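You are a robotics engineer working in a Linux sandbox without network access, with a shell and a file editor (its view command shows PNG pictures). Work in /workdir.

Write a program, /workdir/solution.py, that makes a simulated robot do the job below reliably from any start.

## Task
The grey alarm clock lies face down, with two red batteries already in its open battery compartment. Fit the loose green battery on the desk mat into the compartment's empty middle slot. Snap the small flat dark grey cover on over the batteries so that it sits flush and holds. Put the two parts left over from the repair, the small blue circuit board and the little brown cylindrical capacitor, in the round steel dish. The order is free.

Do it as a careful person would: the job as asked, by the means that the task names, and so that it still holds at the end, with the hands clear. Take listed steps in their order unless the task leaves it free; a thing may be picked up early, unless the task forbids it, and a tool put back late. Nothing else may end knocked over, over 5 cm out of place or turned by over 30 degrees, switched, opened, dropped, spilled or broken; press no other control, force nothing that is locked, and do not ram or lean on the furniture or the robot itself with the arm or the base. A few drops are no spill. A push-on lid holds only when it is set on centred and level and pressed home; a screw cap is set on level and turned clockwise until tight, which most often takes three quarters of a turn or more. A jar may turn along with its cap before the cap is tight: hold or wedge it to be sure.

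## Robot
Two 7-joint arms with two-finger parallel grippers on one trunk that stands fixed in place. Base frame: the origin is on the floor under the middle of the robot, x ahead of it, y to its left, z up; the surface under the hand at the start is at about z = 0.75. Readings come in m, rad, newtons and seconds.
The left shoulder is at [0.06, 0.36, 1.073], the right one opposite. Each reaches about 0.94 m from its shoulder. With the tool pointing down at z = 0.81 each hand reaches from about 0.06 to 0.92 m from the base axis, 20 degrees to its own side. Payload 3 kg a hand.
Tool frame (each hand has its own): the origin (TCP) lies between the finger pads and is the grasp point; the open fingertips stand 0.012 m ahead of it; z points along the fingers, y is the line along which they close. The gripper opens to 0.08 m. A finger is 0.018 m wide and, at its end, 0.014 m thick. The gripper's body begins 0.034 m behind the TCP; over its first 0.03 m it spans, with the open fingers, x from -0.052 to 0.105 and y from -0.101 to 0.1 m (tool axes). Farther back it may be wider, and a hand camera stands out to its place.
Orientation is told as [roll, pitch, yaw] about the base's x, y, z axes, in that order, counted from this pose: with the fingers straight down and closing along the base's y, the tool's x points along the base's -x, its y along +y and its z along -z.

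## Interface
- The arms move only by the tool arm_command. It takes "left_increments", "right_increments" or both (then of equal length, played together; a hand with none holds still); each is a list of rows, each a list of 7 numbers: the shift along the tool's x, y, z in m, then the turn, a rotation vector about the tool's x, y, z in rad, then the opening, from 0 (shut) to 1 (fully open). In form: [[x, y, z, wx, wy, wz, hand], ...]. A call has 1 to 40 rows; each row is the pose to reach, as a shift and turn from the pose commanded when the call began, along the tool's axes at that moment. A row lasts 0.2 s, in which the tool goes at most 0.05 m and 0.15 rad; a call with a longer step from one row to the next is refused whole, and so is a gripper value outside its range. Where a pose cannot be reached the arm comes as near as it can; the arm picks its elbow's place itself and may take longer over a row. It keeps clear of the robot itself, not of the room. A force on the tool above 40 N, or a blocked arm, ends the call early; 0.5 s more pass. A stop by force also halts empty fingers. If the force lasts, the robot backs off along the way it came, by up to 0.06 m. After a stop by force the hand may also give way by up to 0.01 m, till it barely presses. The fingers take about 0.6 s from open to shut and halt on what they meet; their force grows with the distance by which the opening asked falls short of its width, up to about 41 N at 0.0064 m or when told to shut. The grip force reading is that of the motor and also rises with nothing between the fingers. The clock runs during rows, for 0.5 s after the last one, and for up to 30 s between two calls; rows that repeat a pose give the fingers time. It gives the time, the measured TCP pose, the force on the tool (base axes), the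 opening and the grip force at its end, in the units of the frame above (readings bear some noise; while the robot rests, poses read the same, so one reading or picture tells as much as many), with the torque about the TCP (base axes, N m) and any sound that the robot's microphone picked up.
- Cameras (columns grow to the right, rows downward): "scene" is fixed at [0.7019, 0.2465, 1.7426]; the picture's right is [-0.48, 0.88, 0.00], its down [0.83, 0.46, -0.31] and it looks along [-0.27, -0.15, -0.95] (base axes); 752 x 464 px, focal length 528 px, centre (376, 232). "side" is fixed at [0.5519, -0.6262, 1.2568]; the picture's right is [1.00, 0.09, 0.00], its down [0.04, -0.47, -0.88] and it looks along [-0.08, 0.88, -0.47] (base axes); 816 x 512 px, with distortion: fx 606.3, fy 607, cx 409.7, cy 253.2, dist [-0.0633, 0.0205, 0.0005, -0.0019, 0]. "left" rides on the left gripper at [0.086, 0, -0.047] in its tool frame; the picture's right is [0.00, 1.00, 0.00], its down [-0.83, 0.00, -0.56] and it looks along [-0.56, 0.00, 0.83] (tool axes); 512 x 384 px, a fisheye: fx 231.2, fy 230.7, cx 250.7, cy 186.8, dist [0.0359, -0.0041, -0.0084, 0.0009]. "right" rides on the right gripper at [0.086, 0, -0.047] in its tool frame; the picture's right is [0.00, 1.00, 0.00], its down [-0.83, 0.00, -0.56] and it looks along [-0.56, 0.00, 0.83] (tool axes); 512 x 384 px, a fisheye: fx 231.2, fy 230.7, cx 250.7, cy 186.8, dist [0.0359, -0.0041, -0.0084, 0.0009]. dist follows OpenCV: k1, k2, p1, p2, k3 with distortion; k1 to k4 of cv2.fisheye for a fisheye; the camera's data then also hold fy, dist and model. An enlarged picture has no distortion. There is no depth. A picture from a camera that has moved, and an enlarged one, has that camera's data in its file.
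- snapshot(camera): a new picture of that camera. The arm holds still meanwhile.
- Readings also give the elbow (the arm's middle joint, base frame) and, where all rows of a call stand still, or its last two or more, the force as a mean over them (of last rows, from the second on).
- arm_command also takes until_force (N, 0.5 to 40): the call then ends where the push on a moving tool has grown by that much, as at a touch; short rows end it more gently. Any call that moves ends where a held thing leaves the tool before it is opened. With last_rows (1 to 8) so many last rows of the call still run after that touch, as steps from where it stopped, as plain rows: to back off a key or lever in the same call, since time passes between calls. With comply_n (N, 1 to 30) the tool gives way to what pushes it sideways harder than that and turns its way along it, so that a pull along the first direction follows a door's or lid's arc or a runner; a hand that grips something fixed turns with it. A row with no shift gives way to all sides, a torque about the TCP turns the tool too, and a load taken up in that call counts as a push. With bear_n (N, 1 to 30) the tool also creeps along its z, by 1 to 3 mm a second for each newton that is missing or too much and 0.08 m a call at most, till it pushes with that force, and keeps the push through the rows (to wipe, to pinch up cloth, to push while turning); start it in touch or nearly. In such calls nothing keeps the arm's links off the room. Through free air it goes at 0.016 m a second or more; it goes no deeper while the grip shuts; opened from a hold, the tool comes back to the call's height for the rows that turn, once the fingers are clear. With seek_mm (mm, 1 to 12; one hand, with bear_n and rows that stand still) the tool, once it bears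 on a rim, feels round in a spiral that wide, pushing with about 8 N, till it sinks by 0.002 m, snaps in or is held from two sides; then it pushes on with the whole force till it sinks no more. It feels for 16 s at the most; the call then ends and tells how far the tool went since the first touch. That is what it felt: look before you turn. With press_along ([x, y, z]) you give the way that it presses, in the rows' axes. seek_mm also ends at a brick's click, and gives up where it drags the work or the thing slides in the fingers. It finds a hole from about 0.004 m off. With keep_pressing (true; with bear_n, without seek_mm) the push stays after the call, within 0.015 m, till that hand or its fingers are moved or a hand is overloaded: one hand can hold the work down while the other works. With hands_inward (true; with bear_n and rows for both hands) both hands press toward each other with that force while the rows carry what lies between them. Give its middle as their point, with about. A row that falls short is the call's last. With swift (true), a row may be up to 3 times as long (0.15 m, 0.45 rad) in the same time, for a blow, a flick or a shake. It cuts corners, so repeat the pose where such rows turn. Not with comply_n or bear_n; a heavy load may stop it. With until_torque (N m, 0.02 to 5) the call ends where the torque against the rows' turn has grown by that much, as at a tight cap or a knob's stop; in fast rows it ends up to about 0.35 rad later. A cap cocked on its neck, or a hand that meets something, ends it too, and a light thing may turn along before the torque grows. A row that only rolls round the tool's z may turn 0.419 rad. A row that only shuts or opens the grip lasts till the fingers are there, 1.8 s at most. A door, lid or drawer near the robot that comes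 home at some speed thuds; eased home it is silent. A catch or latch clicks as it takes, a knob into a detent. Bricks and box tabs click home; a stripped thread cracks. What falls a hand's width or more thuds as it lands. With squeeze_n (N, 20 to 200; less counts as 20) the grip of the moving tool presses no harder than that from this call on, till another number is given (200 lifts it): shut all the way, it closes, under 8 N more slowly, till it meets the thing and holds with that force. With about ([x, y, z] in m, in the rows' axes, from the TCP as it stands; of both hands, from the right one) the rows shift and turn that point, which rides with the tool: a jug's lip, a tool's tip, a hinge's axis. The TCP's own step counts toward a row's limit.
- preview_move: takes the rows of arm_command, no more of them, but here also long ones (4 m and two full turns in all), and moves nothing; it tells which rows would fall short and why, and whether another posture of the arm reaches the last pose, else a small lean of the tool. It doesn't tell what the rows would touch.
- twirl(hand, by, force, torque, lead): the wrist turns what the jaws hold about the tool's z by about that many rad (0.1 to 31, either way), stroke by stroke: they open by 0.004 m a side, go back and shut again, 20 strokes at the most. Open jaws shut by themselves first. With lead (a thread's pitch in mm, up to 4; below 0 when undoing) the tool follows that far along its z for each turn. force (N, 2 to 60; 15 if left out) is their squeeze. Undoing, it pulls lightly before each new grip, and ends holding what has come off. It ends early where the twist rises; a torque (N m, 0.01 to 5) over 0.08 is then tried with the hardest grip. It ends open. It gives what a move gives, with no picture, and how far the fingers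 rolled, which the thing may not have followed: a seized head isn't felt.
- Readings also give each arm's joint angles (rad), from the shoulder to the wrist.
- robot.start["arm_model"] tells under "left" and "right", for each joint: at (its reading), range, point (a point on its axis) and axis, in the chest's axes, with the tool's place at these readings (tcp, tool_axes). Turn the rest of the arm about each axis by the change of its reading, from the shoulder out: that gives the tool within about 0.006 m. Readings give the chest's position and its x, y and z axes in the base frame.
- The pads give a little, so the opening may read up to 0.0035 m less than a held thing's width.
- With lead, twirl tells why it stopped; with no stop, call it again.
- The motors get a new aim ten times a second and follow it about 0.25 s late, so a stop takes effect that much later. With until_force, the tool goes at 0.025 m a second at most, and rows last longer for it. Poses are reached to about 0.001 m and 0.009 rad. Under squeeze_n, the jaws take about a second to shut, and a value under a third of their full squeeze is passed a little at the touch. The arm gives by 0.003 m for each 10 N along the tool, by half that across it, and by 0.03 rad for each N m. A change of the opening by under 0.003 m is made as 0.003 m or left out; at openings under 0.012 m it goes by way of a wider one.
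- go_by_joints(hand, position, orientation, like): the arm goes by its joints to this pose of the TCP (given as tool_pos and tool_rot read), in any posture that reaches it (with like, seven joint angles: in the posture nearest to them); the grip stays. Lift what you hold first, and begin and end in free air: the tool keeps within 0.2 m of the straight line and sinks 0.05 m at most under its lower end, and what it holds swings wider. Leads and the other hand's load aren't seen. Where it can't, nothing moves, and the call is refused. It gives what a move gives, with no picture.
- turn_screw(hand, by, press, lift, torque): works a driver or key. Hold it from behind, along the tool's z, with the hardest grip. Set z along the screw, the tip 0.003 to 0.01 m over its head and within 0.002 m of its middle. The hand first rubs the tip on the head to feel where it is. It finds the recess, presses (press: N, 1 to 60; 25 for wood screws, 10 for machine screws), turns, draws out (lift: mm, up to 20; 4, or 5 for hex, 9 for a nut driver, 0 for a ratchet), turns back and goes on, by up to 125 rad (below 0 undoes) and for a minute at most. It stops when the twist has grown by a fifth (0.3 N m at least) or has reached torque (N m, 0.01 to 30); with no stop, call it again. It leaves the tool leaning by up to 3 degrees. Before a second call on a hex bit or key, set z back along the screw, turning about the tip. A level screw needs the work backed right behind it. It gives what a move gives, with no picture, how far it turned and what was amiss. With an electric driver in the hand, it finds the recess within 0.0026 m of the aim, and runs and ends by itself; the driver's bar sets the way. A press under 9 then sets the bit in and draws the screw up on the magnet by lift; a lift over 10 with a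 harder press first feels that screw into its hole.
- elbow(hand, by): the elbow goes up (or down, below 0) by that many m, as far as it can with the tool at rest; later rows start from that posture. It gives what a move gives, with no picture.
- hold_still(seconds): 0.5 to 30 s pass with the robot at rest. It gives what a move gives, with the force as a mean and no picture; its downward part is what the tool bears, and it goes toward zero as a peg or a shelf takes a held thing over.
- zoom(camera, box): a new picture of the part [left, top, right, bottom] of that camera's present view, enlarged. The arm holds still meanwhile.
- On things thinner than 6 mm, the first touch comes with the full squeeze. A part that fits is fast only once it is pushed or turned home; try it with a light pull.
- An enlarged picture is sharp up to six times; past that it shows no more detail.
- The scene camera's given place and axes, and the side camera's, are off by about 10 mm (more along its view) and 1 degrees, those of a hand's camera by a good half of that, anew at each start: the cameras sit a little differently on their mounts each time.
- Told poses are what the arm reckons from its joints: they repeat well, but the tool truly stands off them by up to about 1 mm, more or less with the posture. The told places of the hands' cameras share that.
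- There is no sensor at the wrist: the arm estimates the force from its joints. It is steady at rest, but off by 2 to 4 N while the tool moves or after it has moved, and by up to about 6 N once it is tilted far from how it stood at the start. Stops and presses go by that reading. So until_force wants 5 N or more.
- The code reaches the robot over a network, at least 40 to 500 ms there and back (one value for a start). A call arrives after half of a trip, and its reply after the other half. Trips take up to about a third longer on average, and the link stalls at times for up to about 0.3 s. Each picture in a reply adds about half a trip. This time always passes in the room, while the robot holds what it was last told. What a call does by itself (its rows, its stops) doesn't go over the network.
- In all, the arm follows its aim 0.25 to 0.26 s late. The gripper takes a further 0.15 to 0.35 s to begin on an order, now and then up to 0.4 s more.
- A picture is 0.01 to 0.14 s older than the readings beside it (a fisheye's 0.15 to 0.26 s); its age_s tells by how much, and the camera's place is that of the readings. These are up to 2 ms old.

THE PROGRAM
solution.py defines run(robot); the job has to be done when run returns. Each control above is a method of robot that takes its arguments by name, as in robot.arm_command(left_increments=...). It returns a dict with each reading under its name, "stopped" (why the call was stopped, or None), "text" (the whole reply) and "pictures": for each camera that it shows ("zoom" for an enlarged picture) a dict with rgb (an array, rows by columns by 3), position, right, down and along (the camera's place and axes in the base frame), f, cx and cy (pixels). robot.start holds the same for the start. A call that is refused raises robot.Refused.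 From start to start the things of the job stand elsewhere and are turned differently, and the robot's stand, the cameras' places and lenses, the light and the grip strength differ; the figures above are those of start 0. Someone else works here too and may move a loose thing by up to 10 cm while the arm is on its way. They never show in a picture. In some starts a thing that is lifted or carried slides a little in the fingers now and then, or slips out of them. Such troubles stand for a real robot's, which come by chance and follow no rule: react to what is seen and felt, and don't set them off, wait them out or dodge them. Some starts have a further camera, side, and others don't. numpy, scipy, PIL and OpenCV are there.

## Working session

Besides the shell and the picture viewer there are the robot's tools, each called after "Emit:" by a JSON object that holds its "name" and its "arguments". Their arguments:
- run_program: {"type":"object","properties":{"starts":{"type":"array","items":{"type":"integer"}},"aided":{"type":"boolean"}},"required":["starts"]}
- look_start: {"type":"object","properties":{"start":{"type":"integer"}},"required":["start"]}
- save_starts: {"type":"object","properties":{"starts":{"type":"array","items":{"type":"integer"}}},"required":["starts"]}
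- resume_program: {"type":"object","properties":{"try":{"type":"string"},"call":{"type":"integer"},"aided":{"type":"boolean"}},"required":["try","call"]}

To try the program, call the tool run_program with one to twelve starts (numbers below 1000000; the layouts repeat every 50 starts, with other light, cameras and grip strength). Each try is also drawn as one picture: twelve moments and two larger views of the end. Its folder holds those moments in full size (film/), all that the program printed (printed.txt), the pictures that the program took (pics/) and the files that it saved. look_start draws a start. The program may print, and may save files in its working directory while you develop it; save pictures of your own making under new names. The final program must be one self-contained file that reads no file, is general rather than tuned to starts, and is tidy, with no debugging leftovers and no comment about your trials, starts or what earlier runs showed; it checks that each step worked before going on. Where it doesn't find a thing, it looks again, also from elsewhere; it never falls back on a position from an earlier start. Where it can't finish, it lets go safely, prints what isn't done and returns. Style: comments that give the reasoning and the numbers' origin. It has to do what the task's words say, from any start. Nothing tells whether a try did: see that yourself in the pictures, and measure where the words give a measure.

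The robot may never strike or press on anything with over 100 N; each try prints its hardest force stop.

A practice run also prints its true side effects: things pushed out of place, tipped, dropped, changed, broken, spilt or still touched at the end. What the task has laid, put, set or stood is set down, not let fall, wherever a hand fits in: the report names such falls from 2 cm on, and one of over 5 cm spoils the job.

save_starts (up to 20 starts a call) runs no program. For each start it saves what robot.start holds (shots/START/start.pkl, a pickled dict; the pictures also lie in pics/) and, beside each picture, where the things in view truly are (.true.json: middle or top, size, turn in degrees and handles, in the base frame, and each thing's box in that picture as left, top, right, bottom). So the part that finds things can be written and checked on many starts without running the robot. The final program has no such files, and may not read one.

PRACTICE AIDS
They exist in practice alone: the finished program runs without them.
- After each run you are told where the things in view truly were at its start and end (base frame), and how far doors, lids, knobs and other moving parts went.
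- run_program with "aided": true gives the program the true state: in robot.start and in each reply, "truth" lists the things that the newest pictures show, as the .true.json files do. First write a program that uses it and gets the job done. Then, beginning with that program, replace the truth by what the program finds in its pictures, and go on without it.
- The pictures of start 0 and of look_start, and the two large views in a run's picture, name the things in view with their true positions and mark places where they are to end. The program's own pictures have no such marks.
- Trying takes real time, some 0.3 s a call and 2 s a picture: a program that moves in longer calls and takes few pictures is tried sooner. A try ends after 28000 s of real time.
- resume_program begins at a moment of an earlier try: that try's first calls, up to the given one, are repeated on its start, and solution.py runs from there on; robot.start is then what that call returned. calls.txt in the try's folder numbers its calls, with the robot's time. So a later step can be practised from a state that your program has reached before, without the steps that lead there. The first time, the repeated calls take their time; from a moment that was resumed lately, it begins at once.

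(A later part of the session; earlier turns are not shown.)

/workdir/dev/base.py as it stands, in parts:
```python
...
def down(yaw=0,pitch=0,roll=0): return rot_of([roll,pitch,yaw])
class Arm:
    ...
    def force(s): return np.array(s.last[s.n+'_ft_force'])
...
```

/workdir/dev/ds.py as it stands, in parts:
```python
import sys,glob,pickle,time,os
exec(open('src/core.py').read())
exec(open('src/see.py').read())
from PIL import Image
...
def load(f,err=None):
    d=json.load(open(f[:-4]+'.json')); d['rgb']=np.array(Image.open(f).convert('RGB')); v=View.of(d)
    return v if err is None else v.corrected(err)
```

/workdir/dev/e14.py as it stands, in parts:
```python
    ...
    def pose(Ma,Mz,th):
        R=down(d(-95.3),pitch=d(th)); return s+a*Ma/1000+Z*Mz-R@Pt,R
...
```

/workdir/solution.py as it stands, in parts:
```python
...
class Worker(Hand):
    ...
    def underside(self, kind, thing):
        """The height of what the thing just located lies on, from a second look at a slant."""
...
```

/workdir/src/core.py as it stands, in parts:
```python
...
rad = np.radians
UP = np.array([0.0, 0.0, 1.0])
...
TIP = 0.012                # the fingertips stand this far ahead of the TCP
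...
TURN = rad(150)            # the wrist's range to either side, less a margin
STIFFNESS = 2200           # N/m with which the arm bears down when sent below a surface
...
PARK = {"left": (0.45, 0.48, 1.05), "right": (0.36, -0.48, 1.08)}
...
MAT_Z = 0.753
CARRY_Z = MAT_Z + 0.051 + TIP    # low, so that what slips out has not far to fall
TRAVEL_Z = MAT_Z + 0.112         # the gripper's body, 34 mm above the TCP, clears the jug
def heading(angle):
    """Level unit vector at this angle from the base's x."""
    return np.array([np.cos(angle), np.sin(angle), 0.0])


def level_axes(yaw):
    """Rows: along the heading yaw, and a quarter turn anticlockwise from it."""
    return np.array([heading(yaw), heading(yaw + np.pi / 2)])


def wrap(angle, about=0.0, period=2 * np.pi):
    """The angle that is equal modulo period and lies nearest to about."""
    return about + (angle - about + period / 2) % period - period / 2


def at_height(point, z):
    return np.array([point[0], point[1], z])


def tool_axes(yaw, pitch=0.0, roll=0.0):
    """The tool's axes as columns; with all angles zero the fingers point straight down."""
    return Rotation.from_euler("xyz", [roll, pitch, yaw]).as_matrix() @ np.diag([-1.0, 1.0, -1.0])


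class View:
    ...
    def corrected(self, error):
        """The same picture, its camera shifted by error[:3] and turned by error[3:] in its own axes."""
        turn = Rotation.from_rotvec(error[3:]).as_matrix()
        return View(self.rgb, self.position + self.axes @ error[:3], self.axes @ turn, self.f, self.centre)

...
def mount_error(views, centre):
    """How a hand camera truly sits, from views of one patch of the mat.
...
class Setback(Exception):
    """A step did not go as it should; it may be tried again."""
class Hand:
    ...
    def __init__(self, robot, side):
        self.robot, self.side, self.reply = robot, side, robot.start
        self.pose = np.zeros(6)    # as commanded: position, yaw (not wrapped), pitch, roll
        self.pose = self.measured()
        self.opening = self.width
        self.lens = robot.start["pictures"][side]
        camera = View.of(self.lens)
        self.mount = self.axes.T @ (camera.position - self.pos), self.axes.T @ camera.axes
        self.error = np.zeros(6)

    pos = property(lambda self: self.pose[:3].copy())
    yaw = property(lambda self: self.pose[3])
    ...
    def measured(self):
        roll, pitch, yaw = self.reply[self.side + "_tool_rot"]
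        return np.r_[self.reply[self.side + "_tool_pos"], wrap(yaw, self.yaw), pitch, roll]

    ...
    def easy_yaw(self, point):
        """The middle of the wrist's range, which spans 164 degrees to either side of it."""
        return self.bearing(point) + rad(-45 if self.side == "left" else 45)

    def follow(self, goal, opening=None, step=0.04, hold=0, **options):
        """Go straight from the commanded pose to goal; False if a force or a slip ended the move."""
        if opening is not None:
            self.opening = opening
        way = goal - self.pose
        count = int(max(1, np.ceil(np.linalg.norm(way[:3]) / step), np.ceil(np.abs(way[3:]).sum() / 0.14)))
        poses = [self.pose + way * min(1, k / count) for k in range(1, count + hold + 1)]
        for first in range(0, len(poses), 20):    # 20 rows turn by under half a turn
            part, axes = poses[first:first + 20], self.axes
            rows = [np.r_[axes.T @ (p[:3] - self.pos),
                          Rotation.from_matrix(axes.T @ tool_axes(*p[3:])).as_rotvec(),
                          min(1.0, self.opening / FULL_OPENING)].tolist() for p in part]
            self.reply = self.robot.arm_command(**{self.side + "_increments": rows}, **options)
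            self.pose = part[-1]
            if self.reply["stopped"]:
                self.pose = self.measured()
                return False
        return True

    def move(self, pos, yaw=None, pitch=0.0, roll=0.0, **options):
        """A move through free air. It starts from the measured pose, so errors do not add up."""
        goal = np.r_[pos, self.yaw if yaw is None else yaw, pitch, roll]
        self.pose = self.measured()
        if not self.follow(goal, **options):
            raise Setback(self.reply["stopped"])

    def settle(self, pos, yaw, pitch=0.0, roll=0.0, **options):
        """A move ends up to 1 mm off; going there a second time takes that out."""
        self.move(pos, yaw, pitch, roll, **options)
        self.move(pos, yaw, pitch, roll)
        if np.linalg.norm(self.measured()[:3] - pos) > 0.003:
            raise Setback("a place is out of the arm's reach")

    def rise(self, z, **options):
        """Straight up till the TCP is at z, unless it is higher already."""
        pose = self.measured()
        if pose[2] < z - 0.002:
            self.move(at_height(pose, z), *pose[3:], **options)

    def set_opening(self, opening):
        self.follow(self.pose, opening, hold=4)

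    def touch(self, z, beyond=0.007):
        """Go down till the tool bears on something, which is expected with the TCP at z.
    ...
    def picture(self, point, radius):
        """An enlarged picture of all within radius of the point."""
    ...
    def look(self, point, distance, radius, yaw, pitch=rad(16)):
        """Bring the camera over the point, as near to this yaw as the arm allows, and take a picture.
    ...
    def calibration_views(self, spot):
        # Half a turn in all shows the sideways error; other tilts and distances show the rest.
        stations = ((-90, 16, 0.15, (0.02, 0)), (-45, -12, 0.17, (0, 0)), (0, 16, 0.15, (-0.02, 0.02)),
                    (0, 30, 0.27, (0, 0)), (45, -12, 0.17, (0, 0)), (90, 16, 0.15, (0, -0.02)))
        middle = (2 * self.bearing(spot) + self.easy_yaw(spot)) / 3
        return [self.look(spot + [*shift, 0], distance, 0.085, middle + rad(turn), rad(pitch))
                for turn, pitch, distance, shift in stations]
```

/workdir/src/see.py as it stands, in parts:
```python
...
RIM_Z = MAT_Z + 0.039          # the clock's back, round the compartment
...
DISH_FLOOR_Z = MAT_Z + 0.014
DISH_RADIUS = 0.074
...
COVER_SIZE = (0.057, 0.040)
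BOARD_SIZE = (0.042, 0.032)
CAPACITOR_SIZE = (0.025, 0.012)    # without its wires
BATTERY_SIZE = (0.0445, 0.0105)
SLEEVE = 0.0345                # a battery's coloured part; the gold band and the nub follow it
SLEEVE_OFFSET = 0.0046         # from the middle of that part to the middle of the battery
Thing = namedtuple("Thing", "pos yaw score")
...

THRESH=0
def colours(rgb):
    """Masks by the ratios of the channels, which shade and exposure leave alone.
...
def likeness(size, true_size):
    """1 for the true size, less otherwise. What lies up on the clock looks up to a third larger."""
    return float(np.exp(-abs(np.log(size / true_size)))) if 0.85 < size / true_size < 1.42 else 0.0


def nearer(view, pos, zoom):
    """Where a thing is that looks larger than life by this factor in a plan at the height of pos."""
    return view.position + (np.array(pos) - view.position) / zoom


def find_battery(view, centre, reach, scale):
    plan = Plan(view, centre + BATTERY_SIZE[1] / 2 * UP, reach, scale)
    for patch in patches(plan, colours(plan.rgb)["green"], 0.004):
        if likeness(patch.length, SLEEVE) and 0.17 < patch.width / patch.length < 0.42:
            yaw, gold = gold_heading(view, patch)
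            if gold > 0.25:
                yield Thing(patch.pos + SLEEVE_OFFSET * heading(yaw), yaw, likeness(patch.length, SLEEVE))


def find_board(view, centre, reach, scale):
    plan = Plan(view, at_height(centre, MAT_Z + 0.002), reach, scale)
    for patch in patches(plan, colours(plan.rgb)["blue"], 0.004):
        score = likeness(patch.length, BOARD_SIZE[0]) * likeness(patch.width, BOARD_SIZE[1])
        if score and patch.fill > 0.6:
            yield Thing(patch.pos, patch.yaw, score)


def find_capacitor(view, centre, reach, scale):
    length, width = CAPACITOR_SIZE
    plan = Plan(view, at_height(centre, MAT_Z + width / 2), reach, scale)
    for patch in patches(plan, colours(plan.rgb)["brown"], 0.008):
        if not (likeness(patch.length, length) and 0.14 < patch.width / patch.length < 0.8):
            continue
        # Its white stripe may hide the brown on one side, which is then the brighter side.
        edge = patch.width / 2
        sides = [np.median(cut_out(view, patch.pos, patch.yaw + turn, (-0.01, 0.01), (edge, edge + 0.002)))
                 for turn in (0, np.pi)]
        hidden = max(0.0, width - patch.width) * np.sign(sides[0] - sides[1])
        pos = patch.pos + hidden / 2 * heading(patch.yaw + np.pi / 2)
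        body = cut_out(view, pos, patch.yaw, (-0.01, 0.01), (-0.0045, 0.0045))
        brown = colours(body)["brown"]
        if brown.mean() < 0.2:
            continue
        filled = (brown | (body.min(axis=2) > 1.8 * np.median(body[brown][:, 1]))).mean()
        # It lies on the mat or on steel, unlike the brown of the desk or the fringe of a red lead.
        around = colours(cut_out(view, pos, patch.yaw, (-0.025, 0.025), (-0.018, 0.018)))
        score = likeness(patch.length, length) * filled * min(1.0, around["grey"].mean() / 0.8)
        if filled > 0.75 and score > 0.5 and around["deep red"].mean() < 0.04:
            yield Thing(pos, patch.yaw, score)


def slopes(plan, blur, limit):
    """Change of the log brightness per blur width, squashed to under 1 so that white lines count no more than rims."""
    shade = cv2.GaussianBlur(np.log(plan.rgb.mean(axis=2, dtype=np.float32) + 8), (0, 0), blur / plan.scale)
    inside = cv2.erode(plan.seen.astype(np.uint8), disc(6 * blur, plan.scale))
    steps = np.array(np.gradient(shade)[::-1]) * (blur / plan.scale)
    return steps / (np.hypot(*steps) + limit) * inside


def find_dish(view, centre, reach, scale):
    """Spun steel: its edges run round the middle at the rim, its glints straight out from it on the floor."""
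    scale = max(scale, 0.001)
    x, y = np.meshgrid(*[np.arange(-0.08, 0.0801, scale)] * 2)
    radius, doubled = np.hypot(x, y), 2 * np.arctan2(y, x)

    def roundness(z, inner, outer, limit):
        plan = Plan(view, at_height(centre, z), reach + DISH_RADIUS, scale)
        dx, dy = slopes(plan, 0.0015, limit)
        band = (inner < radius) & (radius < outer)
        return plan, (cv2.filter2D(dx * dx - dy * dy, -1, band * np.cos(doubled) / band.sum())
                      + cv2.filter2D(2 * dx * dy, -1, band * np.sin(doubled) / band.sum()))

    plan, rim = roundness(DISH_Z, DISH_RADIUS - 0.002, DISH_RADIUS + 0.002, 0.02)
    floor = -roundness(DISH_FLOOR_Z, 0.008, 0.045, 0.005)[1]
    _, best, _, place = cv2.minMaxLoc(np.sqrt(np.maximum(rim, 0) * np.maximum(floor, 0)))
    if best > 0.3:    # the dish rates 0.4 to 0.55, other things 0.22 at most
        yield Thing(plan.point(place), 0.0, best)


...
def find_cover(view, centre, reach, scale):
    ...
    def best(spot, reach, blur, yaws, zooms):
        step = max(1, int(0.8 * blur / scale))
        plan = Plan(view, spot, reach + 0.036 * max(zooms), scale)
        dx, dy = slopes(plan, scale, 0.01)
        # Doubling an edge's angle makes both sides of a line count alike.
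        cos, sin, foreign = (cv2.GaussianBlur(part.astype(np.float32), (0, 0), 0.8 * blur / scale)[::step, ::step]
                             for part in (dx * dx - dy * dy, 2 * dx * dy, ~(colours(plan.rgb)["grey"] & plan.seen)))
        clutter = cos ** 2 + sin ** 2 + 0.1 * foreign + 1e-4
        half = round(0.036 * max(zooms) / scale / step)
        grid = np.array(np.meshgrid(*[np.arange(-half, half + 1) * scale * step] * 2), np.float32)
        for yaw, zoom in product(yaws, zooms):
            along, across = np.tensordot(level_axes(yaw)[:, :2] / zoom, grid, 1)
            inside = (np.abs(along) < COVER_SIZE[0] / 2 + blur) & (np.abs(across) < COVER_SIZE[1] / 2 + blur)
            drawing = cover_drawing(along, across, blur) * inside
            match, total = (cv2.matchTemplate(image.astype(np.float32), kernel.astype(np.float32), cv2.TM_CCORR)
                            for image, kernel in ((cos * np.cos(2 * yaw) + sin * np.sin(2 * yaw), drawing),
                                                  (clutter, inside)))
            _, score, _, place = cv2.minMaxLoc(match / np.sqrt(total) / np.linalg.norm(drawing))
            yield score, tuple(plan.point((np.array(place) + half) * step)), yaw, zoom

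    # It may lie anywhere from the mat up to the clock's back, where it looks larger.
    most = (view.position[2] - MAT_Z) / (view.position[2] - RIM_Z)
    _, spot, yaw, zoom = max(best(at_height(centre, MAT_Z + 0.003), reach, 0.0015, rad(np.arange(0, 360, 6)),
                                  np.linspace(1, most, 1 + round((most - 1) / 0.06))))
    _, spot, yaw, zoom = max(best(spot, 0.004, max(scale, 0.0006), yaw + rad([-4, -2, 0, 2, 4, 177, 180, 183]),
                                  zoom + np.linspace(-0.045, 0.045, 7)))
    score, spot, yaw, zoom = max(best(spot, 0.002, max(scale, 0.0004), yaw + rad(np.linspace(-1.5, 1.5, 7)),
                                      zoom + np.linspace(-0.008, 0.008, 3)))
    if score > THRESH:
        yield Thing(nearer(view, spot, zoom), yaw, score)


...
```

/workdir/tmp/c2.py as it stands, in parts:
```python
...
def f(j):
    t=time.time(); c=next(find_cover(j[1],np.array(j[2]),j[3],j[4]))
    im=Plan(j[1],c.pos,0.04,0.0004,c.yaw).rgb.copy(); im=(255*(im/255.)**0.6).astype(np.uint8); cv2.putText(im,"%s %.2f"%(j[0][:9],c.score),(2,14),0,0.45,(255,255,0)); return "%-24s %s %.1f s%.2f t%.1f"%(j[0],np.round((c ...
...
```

View /workdir/tmp/a.png

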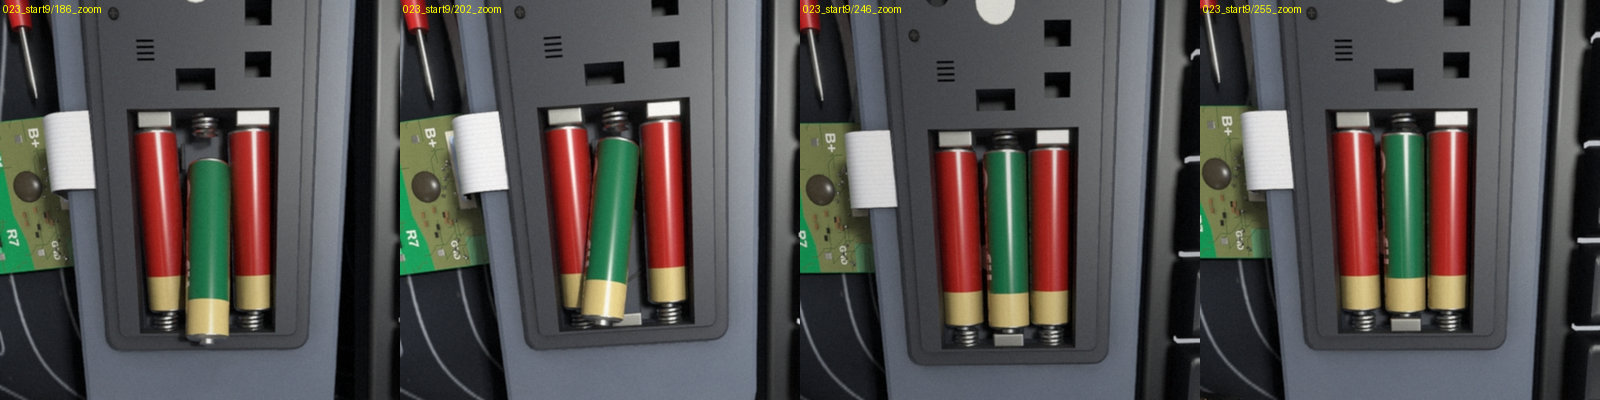

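```bash
cd /workdir; cp src/job.py tmp/job_v1.py; python3 - <<'E'
s=open('src/see.py').read()
s=s.replace('THRESH=0\n','')
s=s.replace("if score > THRESH:","if score > (0.5 if scale > 0.0005 else 0.6):    # it rates 0.65 to 0.85, the open compartment 0.4 at most")
s=s.replace('''        dx, dy = slopes(plan, scale, 0.01)
        # Doubling''','''        dx, dy = slopes(plan, scale, 0.01)
        dark_grey = colours(plan.rgb)["grey"] & (plan.rgb.max(axis=2) < 235) & plan.seen
        # Doubling''')
s=s.replace('''~(colours(plan.rgb)["grey"] & plan.seen)))''','~dark_grey))')
s=s.replace('''    """Where a thing is that looks larger than life by this factor in a plan at the height of pos."""
    return view.position + (np.array(pos) - view.position) / zoom
''','''    """Where a thing is that looks larger than life by this factor in a plan at the height of pos.

    Sizes are measured to about 3 %, so a little more than life says nothing.
    """
    return view.position + (np.array(pos) - view.position) / (zoom if zoom > 1.05 else 1.0)
''')
s=s.replace('''                yield Thing(patch.pos + SLEEVE_OFFSET * heading(yaw), yaw, likeness(patch.length, SLEEVE))''','''                pos = nearer(view, patch.pos, patch.length / SLEEVE) + SLEEVE_OFFSET * heading(yaw)
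                yield Thing(pos, yaw, likeness(patch.length, SLEEVE))''')
s=s.replace("yield Thing(patch.pos, patch.yaw, score)","yield Thing(nearer(view, patch.pos, patch.length / BOARD_SIZE[0]), patch.yaw, score)")
s=s.replace("            yield Thing(pos, patch.yaw, score)","            yield Thing(nearer(view, pos, patch.length / length), patch.yaw, score)")
s=s.replace("BOARD_SIZE = (0.042, 0.032)","BOARD_SIZE = (0.0425, 0.032)")
s=s.replace('''    if best > 0.3:    # the dish rates 0.4 to 0.55, other things 0.22 at most
''','''    print('   dishscore', round(best, 2), np.round(plan.point(place) - centre, 4)[:2]) if reach < 0.05 else 0  #dbg
    if best > 0.3:    # the dish rates 0.4 to 0.55, other things 0.22 at most
''')
open('src/see.py','w').write(s)
c=open('src/core.py').read()
c=c.replace('''        self.error = np.zeros(6)
''','''        self.error = np.zeros(6)
        self.sounds = ""           # what the microphone has picked up during this hand's moves
''')
c=c.replace('''            self.pose = part[-1]
''','''            self.pose = part[-1]
            self.sounds += str(self.reply.get("heard", ""))
''')
open('src/core.py','w').write(c)
E
cat > src/job.py <<'E'


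# For each thing: its finder, the camera's distance and the picture's radius for a close look, the height
# at which it is seen, and for those that are lifted their length, width and height and the squeeze (N).
Kind = namedtuple("Kind", "name find distance radius z size squeeze", defaults=(None, 0))
CAPACITOR = Kind("capacitor", find_capacitor, 0.19, 0.06, MAT_Z, (*CAPACITOR_SIZE, 0.012), 20)
BOARD = Kind("circuit board", find_board, 0.19, 0.06, MAT_Z, (*BOARD_SIZE, 0.004), 20)
BATTERY = Kind("battery", find_battery, 0.19, 0.06, MAT_Z, (*BATTERY_SIZE, 0.0105), 40)
COVER = Kind("cover", find_cover, 0.19, 0.07, MAT_Z, (*COVER_SIZE, 0.004), 30)
DISH = Kind("dish", find_dish, 0.25, 0.115, MAT_Z)
COMPARTMENT = Kind("battery compartment", find_compartment, 0.13, 0.045, RIM_Z)

# Wide views from above these points take in all of the desk that the hand works on.
STATIONS = {"left": ((0.58, 0.42), (0.58, 0.17), (0.50, -0.10)), "right": ((0.50, -0.13), (0.64, -0.08))}

Grasp = namedtuple("Grasp", "pos yaw opening plain")


def apart(one, other):
    return np.linalg.norm((one - other)[:2])


def footprint(thing, length, width):
    """Points all over a thing's outline on the desk."""
    grid = np.meshgrid(np.linspace(-length / 2, length / 2, 25), np.linspace(-width / 2, width / 2, 13))
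    return thing.pos + np.stack(grid, axis=-1).reshape(-1, 2) @ level_axes(thing.yaw)


def grasps(kind, thing, shift):
    """Ways to take a thing, best first: plainly across it at shift from its middle, else shifted or turned."""
    length, width, _ = kind.size
    body = footprint(thing, length, width)
    ways = [(0, shift)] + [(turn, length * k) for turn in (0, 20, -20, 35, -35) for k in (0, 0.25, -0.25)]
    if kind is not CAPACITOR:    # its wires rule out a grasp from end to end or on the very end
        ways[4:4] = [(90, 0), (0, 0.38 * length), (0, -0.38 * length)]
    for slack, (turn, offset) in product((0.006, 0.003), ways):
        pos, yaw = thing.pos + offset * heading(thing.yaw), thing.yaw + rad(turn)
        along, across = level_axes(yaw) @ (body - pos).T
        across = across[np.abs(along) < 0.011]    # what lies between the fingers, which are 18 mm wide
        yield Grasp(pos + (across.max() + across.min()) / 2 * level_axes(yaw)[1], yaw,
                    np.ptp(across) + slack, (turn, offset) == (0, shift))


def room(grasp, obstacles):
    """How far the open fingers stay from obstacles, given as points and the fingers' thickness at their height."""
    gaps = [0.1]
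    for points, thickness in obstacles:
        along, across = np.abs(level_axes(grasp.yaw) @ (points - grasp.pos).T)
        gaps.append(np.maximum(along - 0.0095, across - grasp.opening / 2 - thickness).min())
    return min(gaps)


class Desk:
    """What both hands have learnt about the desk."""

    def __init__(self):
        self.seen = {}          # for each kind of thing, where it was last seen or let go
        self.vacated = {}       # and the pose of the hand that first lifted it, where there is now room
        self.open_mat = None    # a patch of mat that is good for measuring a camera's mount


class Worker(Hand):
    """A hand that finds things, picks them up and sets them down."""

    def __init__(self, robot, side, desk):
        super().__init__(robot, side)
        self.desk, self.ready = desk, False
        self.overview, self.view = [], None    # the latest wide views, and the latest close one
        self.load = None                       # the kind of thing in the fingers
        self.taken = None                      # the pose at which it was taken, and the opening that it kept

    def park(self):
        if apart(self.pos, PARK[self.side]) > 0.01:
            self.rise(TRAVEL_Z)
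            self.move(np.array(PARK[self.side]), 0.0)

    def survey(self, shift=0.0, yaw=0.0):
        spots = [np.array([x + shift, y - shift, MAT_Z]) for x, y in STATIONS[self.side]]
        self.overview = [(self.look(spot, 0.38, 0.21, yaw), spot) for spot in spots]

    def sightings(self, kind, views):
        """The three best matches in wide views; close looks decide between them."""
        found = [thing for view, spot in views for thing in kind.find(view, spot, 0.25, 0.0008)]
        return sorted(found, key=lambda thing: -thing.score)[:3]

    def prepare(self):
        """Survey the desk, then measure the camera's mount over the open mat where the loose parts lie."""
        self.survey()
        spots = [spot for _, spot in self.overview]
        parts = [thing.pos for kind in (BATTERY, BOARD, CAPACITOR)
                 for thing in self.sightings(kind, self.overview)[:1] if thing.score > 0.85]
        if self.desk.open_mat is not None:
            spots.insert(0, self.desk.open_mat)
        elif parts:
            spots.insert(0, at_height(np.mean(parts, axis=0), MAT_Z))
        for spot in spots:
            error = mount_error(self.calibration_views(spot), spot)
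            if error is not None:
                self.error, self.ready, self.desk.open_mat = error[:6], True, spot
                self.overview = [(view.corrected(self.error), spot) for view, spot in self.overview]
                print('   mount', self.side, error.tolist())  #dbg
                return
        raise Setback("the camera's mount could not be measured")

    def leads(self, kind):
        """Where to look for a thing: where it was and round there, then all over the desk from three sides."""
        if kind in self.desk.seen:
            yield self.desk.seen[kind]
            spot = at_height(self.desk.seen[kind].pos, MAT_Z)
            yield from self.sightings(kind, [(self.look(spot, 0.30, 0.19, self.yaw), spot)])
        else:
            yield from self.sightings(kind, self.overview)
        for shift, yaw in ((0.0, 0.0), (0.07, rad(-80)), (-0.07, rad(80))):
            self.survey(shift, yaw)
            yield from self.sightings(kind, self.overview)

    def spot(self, kind, near, reach):
        """The best match in the latest close view within reach of this point, or None."""
        found = kind.find(self.view, at_height(near, kind.z), reach, 0.0002)
        return max(found, key=lambda thing: thing.score, default=None)

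    def close_look(self, kind, lead):
        """The thing near this lead, seen from straight above so that its height does not matter, or None."""
        for _ in range(3):
            point = at_height(lead.pos, kind.z)
            yaw = wrap(lead.yaw, np.clip(self.yaw, *(self.easy_yaw(point) + rad([-60, 60]))), np.pi)
            self.view = self.look(point, kind.distance, kind.radius, yaw)
            lead = self.spot(kind, point, 0.06)
            if lead is None or apart(lead.pos, point) < 0.012:
                return lead
        return None

    def locate(self, kind):
        for lead in self.leads(kind):
            thing = self.close_look(kind, lead)
            if thing:
                self.desk.seen[kind] = thing
                return thing
        raise Setback(f"the {kind.name} is nowhere to be seen")

    def glance(self, kind, thing, radius):
        """A last look from where the hand has arrived, since things may get moved while it is on its way."""
        self.view = self.picture(thing.pos, radius)
        now = self.spot(kind, thing.pos, 0.04)
        print('   glance', kind.name, now and (np.round((now.pos - thing.pos) * 1000, 1), round(np.degrees(wrap(now.yaw - thing.yaw)), 1), round(now.score, 2)))  #dbg
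        if kind is DISH: return thing  #dbg
        if now is None or apart(now.pos, thing.pos) > 0.006:
            raise Setback(f"the {kind.name} is no longer where it was")
        return now

    def obstacles(self, kind, thing):
        """The other loose parts near the thing just located, and the dish's rim, where the fingers are thicker."""
        found = []
        if kind is not COVER:
            view, spot = self.picture(thing.pos, 0.10), at_height(thing.pos, MAT_Z)
            for other in {CAPACITOR, BOARD, BATTERY} - {kind}:
                for part in other.find(view, spot, 0.10, 0.0004):
                    found.append((footprint(part, *other.size[:2]), 0.015))
        if DISH in self.desk.seen:
            rim = DISH_RADIUS * np.array([heading(angle) for angle in np.linspace(0, 2 * np.pi, 200)])
            found.append((self.desk.seen[DISH].pos + rim, 0.0275))
        return found

    def pick(self, kind, thing, shift=0.0, yaw_near=None):
        """Lift the thing just located; True if it lay on the mat and could be taken plainly."""
        obstacles = self.obstacles(kind, thing)
        floor = thing.pos[2] - kind.size[2] / 2
        floor = next((level for level in (MAT_Z, RIM_Z) if abs(floor - level) < 0.007), floor)
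        ways = [way for way in grasps(kind, thing, shift) if room(way, obstacles) > -0.002]
        ways.sort(key=lambda way: -min(room(way, obstacles), 0.002))
        for attempt in range(5):
            if not ways or attempt == 4:
                raise Setback(f"the fingers find no room round the {kind.name}")
            grasp = ways.pop(0)
            print('   grasp', kind.name, np.round(grasp.pos, 4), 'turn', round(np.degrees(grasp.yaw - thing.yaw)), 'open', round(grasp.opening, 4), grasp.plain, 'room', round(room(grasp, obstacles), 4), 'floor', round(floor, 4))  #dbg
            yaw = wrap(grasp.yaw, self.easy_yaw(grasp.pos) if yaw_near is None else yaw_near, np.pi)
            self.rise(TRAVEL_Z)
            self.move(at_height(grasp.pos, TRAVEL_Z), yaw, opening=grasp.opening, hold=2)
            self.settle(at_height(grasp.pos, max(CARRY_Z, floor + 0.03 + TIP)), yaw)
            self.glance(kind, thing, 0.04)
            height = self.touch(floor + TIP, 0.006)
            print('   touch', round(height - TIP, 4))  #dbg
            if height < floor + TIP + 0.004:
                break
            # Something unseen is in the way: go on with the grasps that are most unlike this one.
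            ways.sort(key=lambda way: abs(wrap(way.yaw - grasp.yaw, period=np.pi)) < rad(10))
        # The fingertips grip just clear of what they felt, or, if they felt nothing, at the thing's underside.
        self.move(at_height(grasp.pos, (height if height > floor + TIP - 0.003 else floor + TIP) + 0.0003))
        self.follow(self.pose, 0.0, squeeze_n=kind.squeeze)
        if self.width < kind.size[1] - 0.004:    # the pads give, so the reading may be 3.5 mm short
            self.set_opening(grasp.opening)
            raise Setback(f"the fingers missed the {kind.name}")
        self.load, self.taken, self.sounds = kind, np.r_[self.measured(), self.width], ""
        self.desk.vacated.setdefault(kind, self.taken)
        self.rise(max(CARRY_Z, self.taken[2] + 0.012), step=0.02)
        return grasp.plain and floor == MAT_Z

    def holding(self):
        return self.load is not None and self.width > self.taken[6] - 0.004

    def carry(self, point, yaw):
        """Take the load level to above the point; it goes up first if it is low."""
        self.rise(CARRY_Z, step=0.02)
        self.settle(at_height(point, max(CARRY_Z, self.pos[2])), yaw, step=0.03)

    def unload(self):
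        self.desk.seen[self.load], self.load = Thing(self.pos, self.yaw, 1.0), None

    def release(self, gap=0.006):
        """Open just enough to come clear, and go up."""
        if not self.holding():
            raise Setback(f"the {self.load.name} slipped out")
        self.unload()
        self.set_opening(max(self.width + gap, 0.0125))
        self.rise(self.pos[2] + 0.025, step=0.008)

    def set_down(self, pose):
        """Set the load down where a hand in this pose has taken something from."""
        self.carry(pose[:3], wrap(pose[3], self.easy_yaw(pose[:3]), np.pi))
        self.touch(pose[2])
        self.release()

    def let_go(self):
        """After a setback: what is still held goes back where it was taken from."""
        try:
            if self.holding():
                self.set_down(self.taken)
        except Setback:
            if self.holding():
                self.touch(MAT_Z + TIP)
                self.release()
        if self.load:
            self.unload()
        self.rise(TRAVEL_Z)


def in_dish(thing, dish):
    return apart(thing.pos, dish.pos) < 0.055    # its floor is 115 mm across


def put_in_dish(hand, kind, offset):
    """Set a part down on the dish's floor, offset from the middle so that both lie side by side."""
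    dish = hand.locate(DISH)
    part = hand.locate(kind)
    if in_dish(part, dish):
        return
    hand.pick(kind, part, yaw_near=hand.easy_yaw(part.pos) - rad(60))
    # The gripper's long side and its camera are turned away from the jug beyond the mat's end.
    yaw = max(rad(-90), hand.easy_yaw(dish.pos) - TURN)
    spread = np.sign(offset) * np.clip(0.035 - hand.width / 2, 0, abs(offset))
    hand.carry(dish.pos + spread * heading(yaw + np.pi / 2), yaw)
    hand.glance(DISH, dish._replace(pos=at_height(dish.pos, DISH_FLOOR_Z)), 0.1)
    # A part that has slid in the fingers hangs lower and touches sooner; the rim would be 28 mm sooner.
    early = hand.touch(DISH_FLOOR_Z + TIP) - (DISH_FLOOR_Z + TIP)
    print('   dish floor', round(early, 4))  #dbg
    if not -0.004 < early < 0.016:
        raise Setback("the dish's floor is not where it was seen")
    hand.release()
    if not in_dish(hand.locate(kind), hand.locate(DISH)):
        raise Setback(f"the {kind.name} is not in the dish")


def along(slot, distance, z):
    """A point on the middle slot's axis, this far from its middle toward the spring."""
    return at_height(slot.pos + distance * heading(slot.yaw), z)


def approach_slot(hand, yaw):
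    """Carry the load to just short of the compartment, which the camera then sees past it; its pose now."""
    slot = hand.desk.seen[COMPARTMENT]
    hand.carry(slot.pos + 0.062 * heading(yaw), yaw)
    slot = hand.desk.seen[COMPARTMENT] = hand.glance(COMPARTMENT, slot, 0.042)
    return slot


def take_battery(hand):
    """Lift the battery near its plus end; how far ahead along the tool's x its minus end then is."""
    for _ in range(3):
        battery = hand.locate(BATTERY)
        easy = hand.easy_yaw(battery.pos)
        way = 1 if abs(wrap(battery.yaw - easy)) < TURN else -1    # -1: the hand is turned half round
        if hand.pick(BATTERY, battery, 0.011, wrap(battery.yaw + np.pi * (way < 0), easy)):
            return way * ((hand.taken[:3] - battery.pos) @ heading(battery.yaw) + BATTERY_SIZE[0] / 2)
        hand.set_down(hand.desk.vacated.get(BOARD, np.r_[hand.desk.open_mat + TIP * UP, 0]))
    raise Setback("the battery could not be taken the right way")


def lay_battery(hand):
    """Lay the battery into the slot, minus end down against the spring, plus end on the contact block."""
    reach = take_battery(hand)
    minus_end = np.array([reach, 0, TIP + 0.0003 - BATTERY_SIZE[1] / 2])
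    slot = hand.desk.seen[COMPARTMENT]
    yaw = wrap(slot.yaw + np.pi * (reach > 0), hand.easy_yaw(slot.pos))
    slot = approach_slot(hand, yaw)
    # The fingers are too thick for the well. Tilted, they stay over its rim while the minus end dips in.
    yaw, pitch = wrap(slot.yaw, yaw, np.pi), -np.sign(reach) * rad(PITCH)
    pos = along(slot, 0.015, RIM_Z - DIP) - tool_axes(yaw, pitch) @ minus_end
    hand.carry(pos, yaw)
    hand.settle(pos + 0.015 * UP, yaw, pitch)
    hand.follow(np.r_[pos, yaw, pitch, 0], step=0.002, until_force=6)
    short = hand.measured()[2] - pos[2]
    print('   lay short', round(short, 4))  #dbg
    if short > 0.010:
        raise Setback("the battery did not go into the slot")
    pos += (short + 0.0007) * (short > 0.0007) * UP + 0.007 * heading(slot.yaw)    # the spring's tip is at 21 mm
    hand.follow(np.r_[pos, yaw, pitch, 0], step=0.002, until_force=6)
    hand.release(gap=0.004)

PITCH, DIP = 23, 0.004

def battery_in_slot(hand):
    """The compartment, and whether the green battery lies along its middle with the plus end at the block."""
    slot = hand.locate(COMPARTMENT)
    for battery in find_battery(hand.view, at_height(slot.pos, RIM_Z - 0.01), 0.05, 0.0002):
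        hand.desk.seen[BATTERY] = battery
        offset = level_axes(slot.yaw) @ (battery.pos - slot.pos)
        skew = wrap(battery.yaw - slot.yaw - np.pi)
        print('   battery', np.round(offset * 1000, 1), round(np.degrees(skew), 1))  #dbg
        if -0.009 < offset[0] < 0.004 and abs(offset[1]) < 0.004 and abs(skew) < rad(14):
            return slot, True
    return slot, False


def pinch(hand, slot, push):
    """Squeeze the battery against its spring so that the plus end drops off the block."""
    yaw = wrap(slot.yaw - np.pi / 2, hand.easy_yaw(slot.pos))

    def stance(width, roll, z=RIM_Z - push / STIFFNESS):
        return np.r_[along(slot, 0.037, z) - tool_axes(yaw, 0, roll) @ [0, width / 2, TIP], yaw, 0, roll]

    above = stance(0.0695, -0.04, RIM_Z + 0.012)
    hand.move(above[:3] + 0.015 * UP, *above[3:], opening=0.0695)
    hand.settle(above[:3], *above[3:])
    hand.follow(stance(0.0695, -0.04), step=0.003, hold=1)
    for width, roll in ((0.066, -0.04), (0.0625, -0.04), (0.059, -0.04), (0.0555, -0.04), (0.0555, 0), (0.061, 0)):
        hand.follow(stance(width, roll), width, hold=3)
    hand.follow(stance(0.061, 0, RIM_Z + 0.02), step=0.008)


def feel(hand, point, yaw):
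    """Bring the shut fingertips down on something expected at this point; the height at which they meet it."""
    hand.move(point + (0.03 + TIP) * UP, yaw, opening=0.0, hold=3)
    hand.settle(point + (0.012 + TIP) * UP, yaw)
    return hand.touch(point[2] + TIP) - TIP


def bear(hand, point, push):
    """Bear down with the fingertips on what they have met at this point, with about this force."""
    return hand.follow(np.r_[point + (TIP - push / STIFFNESS) * UP, hand.yaw, 0, 0], step=0.002, hold=1)


def press_battery(hand, slot):
    """Press on the plus end; True if the fingers get down to the top of a seated battery, 3 mm below the rim."""
    point = along(slot, -0.009, RIM_Z - 0.003)
    height = feel(hand, point, wrap(slot.yaw - np.pi / 2, hand.easy_yaw(slot.pos)))
    if height < RIM_Z + 0.002:
        bear(hand, point, 10)
    print('   press', round(height, 4), round(hand.tip_z, 4), hand.force)  #dbg
    seated = hand.tip_z < RIM_Z - 0.0012
    hand.rise(RIM_Z + 0.02 + TIP, step=0.008)
    return seated


def fit_battery(hand):
    slot, laid = battery_in_slot(hand)
    if not laid:
        lay_battery(hand)
        slot, laid = battery_in_slot(hand)
    for push in (11, 11, 13, 16, 20):
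        if not laid:
            raise Setback("the battery does not lie in the slot")
        pinch(hand, slot, push)
        slot, laid = battery_in_slot(hand)
        if laid and press_battery(hand, slot):
            slot, laid = battery_in_slot(hand)
            if laid:
                return
    raise Setback("the battery would not go down")


def cover_in_place(cover, slot):
    offset = level_axes(slot.yaw) @ (cover.pos - slot.pos)
    print('   cover', np.round(offset * 1000, 1), round(np.degrees(wrap(cover.yaw - slot.yaw)), 1), round(cover.pos[2], 4), round(cover.score, 2))  #dbg
    return np.abs(offset).max() < 0.0025 and abs(wrap(cover.yaw - slot.yaw)) < rad(4)


def lay_cover(hand, cover):
    """Set the cover on the compartment, its tab at the notch by the springs."""
    hand.pick(COVER, cover)
    turn = hand.taken[3] - cover.yaw
    grip = level_axes(cover.yaw) @ (hand.taken[:3] - cover.pos)
    grip -= heading(turn + np.pi / 2)[:2] * (heading(turn + np.pi / 2)[:2] @ grip)    # the jaws centre it sideways
    slot = hand.desk.seen[COMPARTMENT]
    yaw = wrap(slot.yaw + turn, hand.easy_yaw(slot.pos))
    slot = approach_slot(hand, yaw)
    hand.carry(slot.pos + grip @ level_axes(slot.yaw), wrap(slot.yaw + turn, yaw))
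    height = hand.touch(RIM_Z + 0.0015 + TIP)
    print('   cover touch', round(height - TIP, 4))  #dbg
    hand.release()


def press_cover(hand, slot):
    """Press on the cover's middle, harder by steps, till it snaps; True if it has and lies flush."""
    yaw = wrap(slot.yaw - np.pi / 2, hand.easy_yaw(slot.pos))
    before = feel(hand, along(slot, 0, RIM_Z + 0.003), yaw)
    for push in range(8, 48, 3):
        if "snap" in hand.sounds or not bear(hand, along(slot, 0, before), push):
            break
    print('   snap', hand.sounds, push, hand.force, round(before, 4), round(hand.tip_z, 4))  #dbg
    hand.rise(RIM_Z + 0.008 + TIP, step=0.005)
    after = hand.touch(RIM_Z + 0.002 + TIP) - TIP
    print('   after', round(after, 4))  #dbg
    hand.rise(CARRY_Z, step=0.008)
    return ("snap" in hand.sounds or before - after > 0.0008) and after < RIM_Z + 0.004


def fit_cover(hand):
    cover = hand.locate(COVER)
    if not cover_in_place(cover, hand.desk.seen[COMPARTMENT]):
        lay_cover(hand, cover)
        if not cover_in_place(hand.locate(COVER), hand.desk.seen[COMPARTMENT]):
            raise Setback("the cover does not lie centred on the compartment")
    if not press_cover(hand, hand.desk.seen[COMPARTMENT]):
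        hand.pick(COVER, hand.locate(COVER))
        hand.set_down(hand.desk.vacated[COVER])
        fit_battery(hand)
        raise Setback("the cover did not snap")
    if not cover_in_place(hand.locate(COVER), hand.desk.seen[COMPARTMENT]):
        raise Setback("the cover does not lie centred on the compartment")


def attempt(hand, other, step, tries):
    """Do a step, afresh after each setback; what went wrong last, or None once it is done."""
    other.park()
    for _ in range(tries):
        try:
            if not hand.ready:
                hand.prepare()
            step(hand)
            return None
        except Setback as setback:
            trouble = str(setback)
            print('SETBACK', trouble[:90])  #dbg
            hand.let_go()
    return trouble


def run(robot):
    desk = Desk()
    left, right = Worker(robot, "left", desk), Worker(robot, "right", desk)
    undone = {"battery": "not begun", "cover": "not begun"}
    for last in (False, False, True):
        for kind, offset in ((BOARD, 0.018), (CAPACITOR, -0.026)):
            undone[kind.name] = attempt(right, left, lambda hand: put_in_dish(hand, kind, offset), 3)
        if last or not undone["cover"]:
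            break
        if undone["battery"]:
            undone["battery"] = attempt(left, right, fit_battery, 4)
        if not undone["battery"]:
            undone["cover"] = attempt(left, right, fit_cover, 6)
    left.park()
    right.park()
    for name, trouble in undone.items():
        if trouble:
            print(f"Not done: the {name} ({trouble}).")
E
cat > dev/mk.sh <<'E'
#!/bin/sh
# mk.sh [dev] [extra file]
cd /workdir
if [ "$1" = dev ]; then cat src/head.py src/core.py src/see.py src/job.py $2 dev/logwrap.py > solution.py
else cat src/head.py src/core.py src/see.py src/job.py | grep -v '#dbg$' > solution.py; fi
python3 -c "import solution" && rm -rf __pycache__
E
dev/mk.sh dev; python3 tmp/c2.py | grep wide
```

```text
Traceback (most recent call last):
  File "/workdir/tmp/c2.py", line 21, in <module>
    with Pool(2) as P: R=sorted(P.map(f,J),key=lambda r:r[0])
                         ~~~~~~^^^^^^^^^^^^^^^^^^^^^^^^^^^^^^
  File "/workdir/tmp/c2.py", line 21, in <lambda>
    with Pool(2) as P: R=sorted(P.map(f,J),key=lambda r:r[0])
                                                        ~^^^
TypeError: 'NoneType' object is not subscriptable
```

```bash
cd /workdir; sed -i 's/c=next(find_cover(j\[1\],np.array(j\[2\]),j\[3\],j\[4\]))/c=next(find_cover(j[1],np.array(j[2]),j[3],j[4]),Thing(np.array(j[2]),0,0))/' tmp/c2.py; python3 tmp/c2.py | grep wide
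```

```text
clockwide 9 61           [ -4.4  -0.8 -12.9] 87.5 s0.75 t3.4
clockwide 9 64           [  1.2  -1.3 -13.6] 87.5 s0.70 t1.6
clockwide 9 69           [ -2.8  -1.2 -11. ] 87.0 s0.73 t1.7
wide 019_start1          [-5.2  0.   1. ] 90.5 s0.63 t3.5
wide 020_start53         [4.4 2.  1. ] 88.5 s0.82 t3.2
wide 020_start55         [-7.2 -5.6  1. ] 90.0 s0.69 t3.0
wide 020_start57         [4.4 6.4 1. ] 90.0 s0.57 t3.6
wide 020_start59         [ 0.4 -0.4  1. ] 90.0 s0.66 t3.3
wideNEG 019_start1       [  30. -320.   -2.] 0.0 s0.00 t2.7
wideNEG 020_start53      [ -70. -370.   -2.] 0.0 s0.00 t3.3
wideNEG 020_start55      [ -20. -320.   -2.] 0.0 s0.00 t3.0
wideNEG 020_start57      [  30. -420.   -2.] 0.0 s0.00 t3.1
wideNEG 020_start59      [  30. -370.   -2.] 0.0 s0.00 t3.1
```

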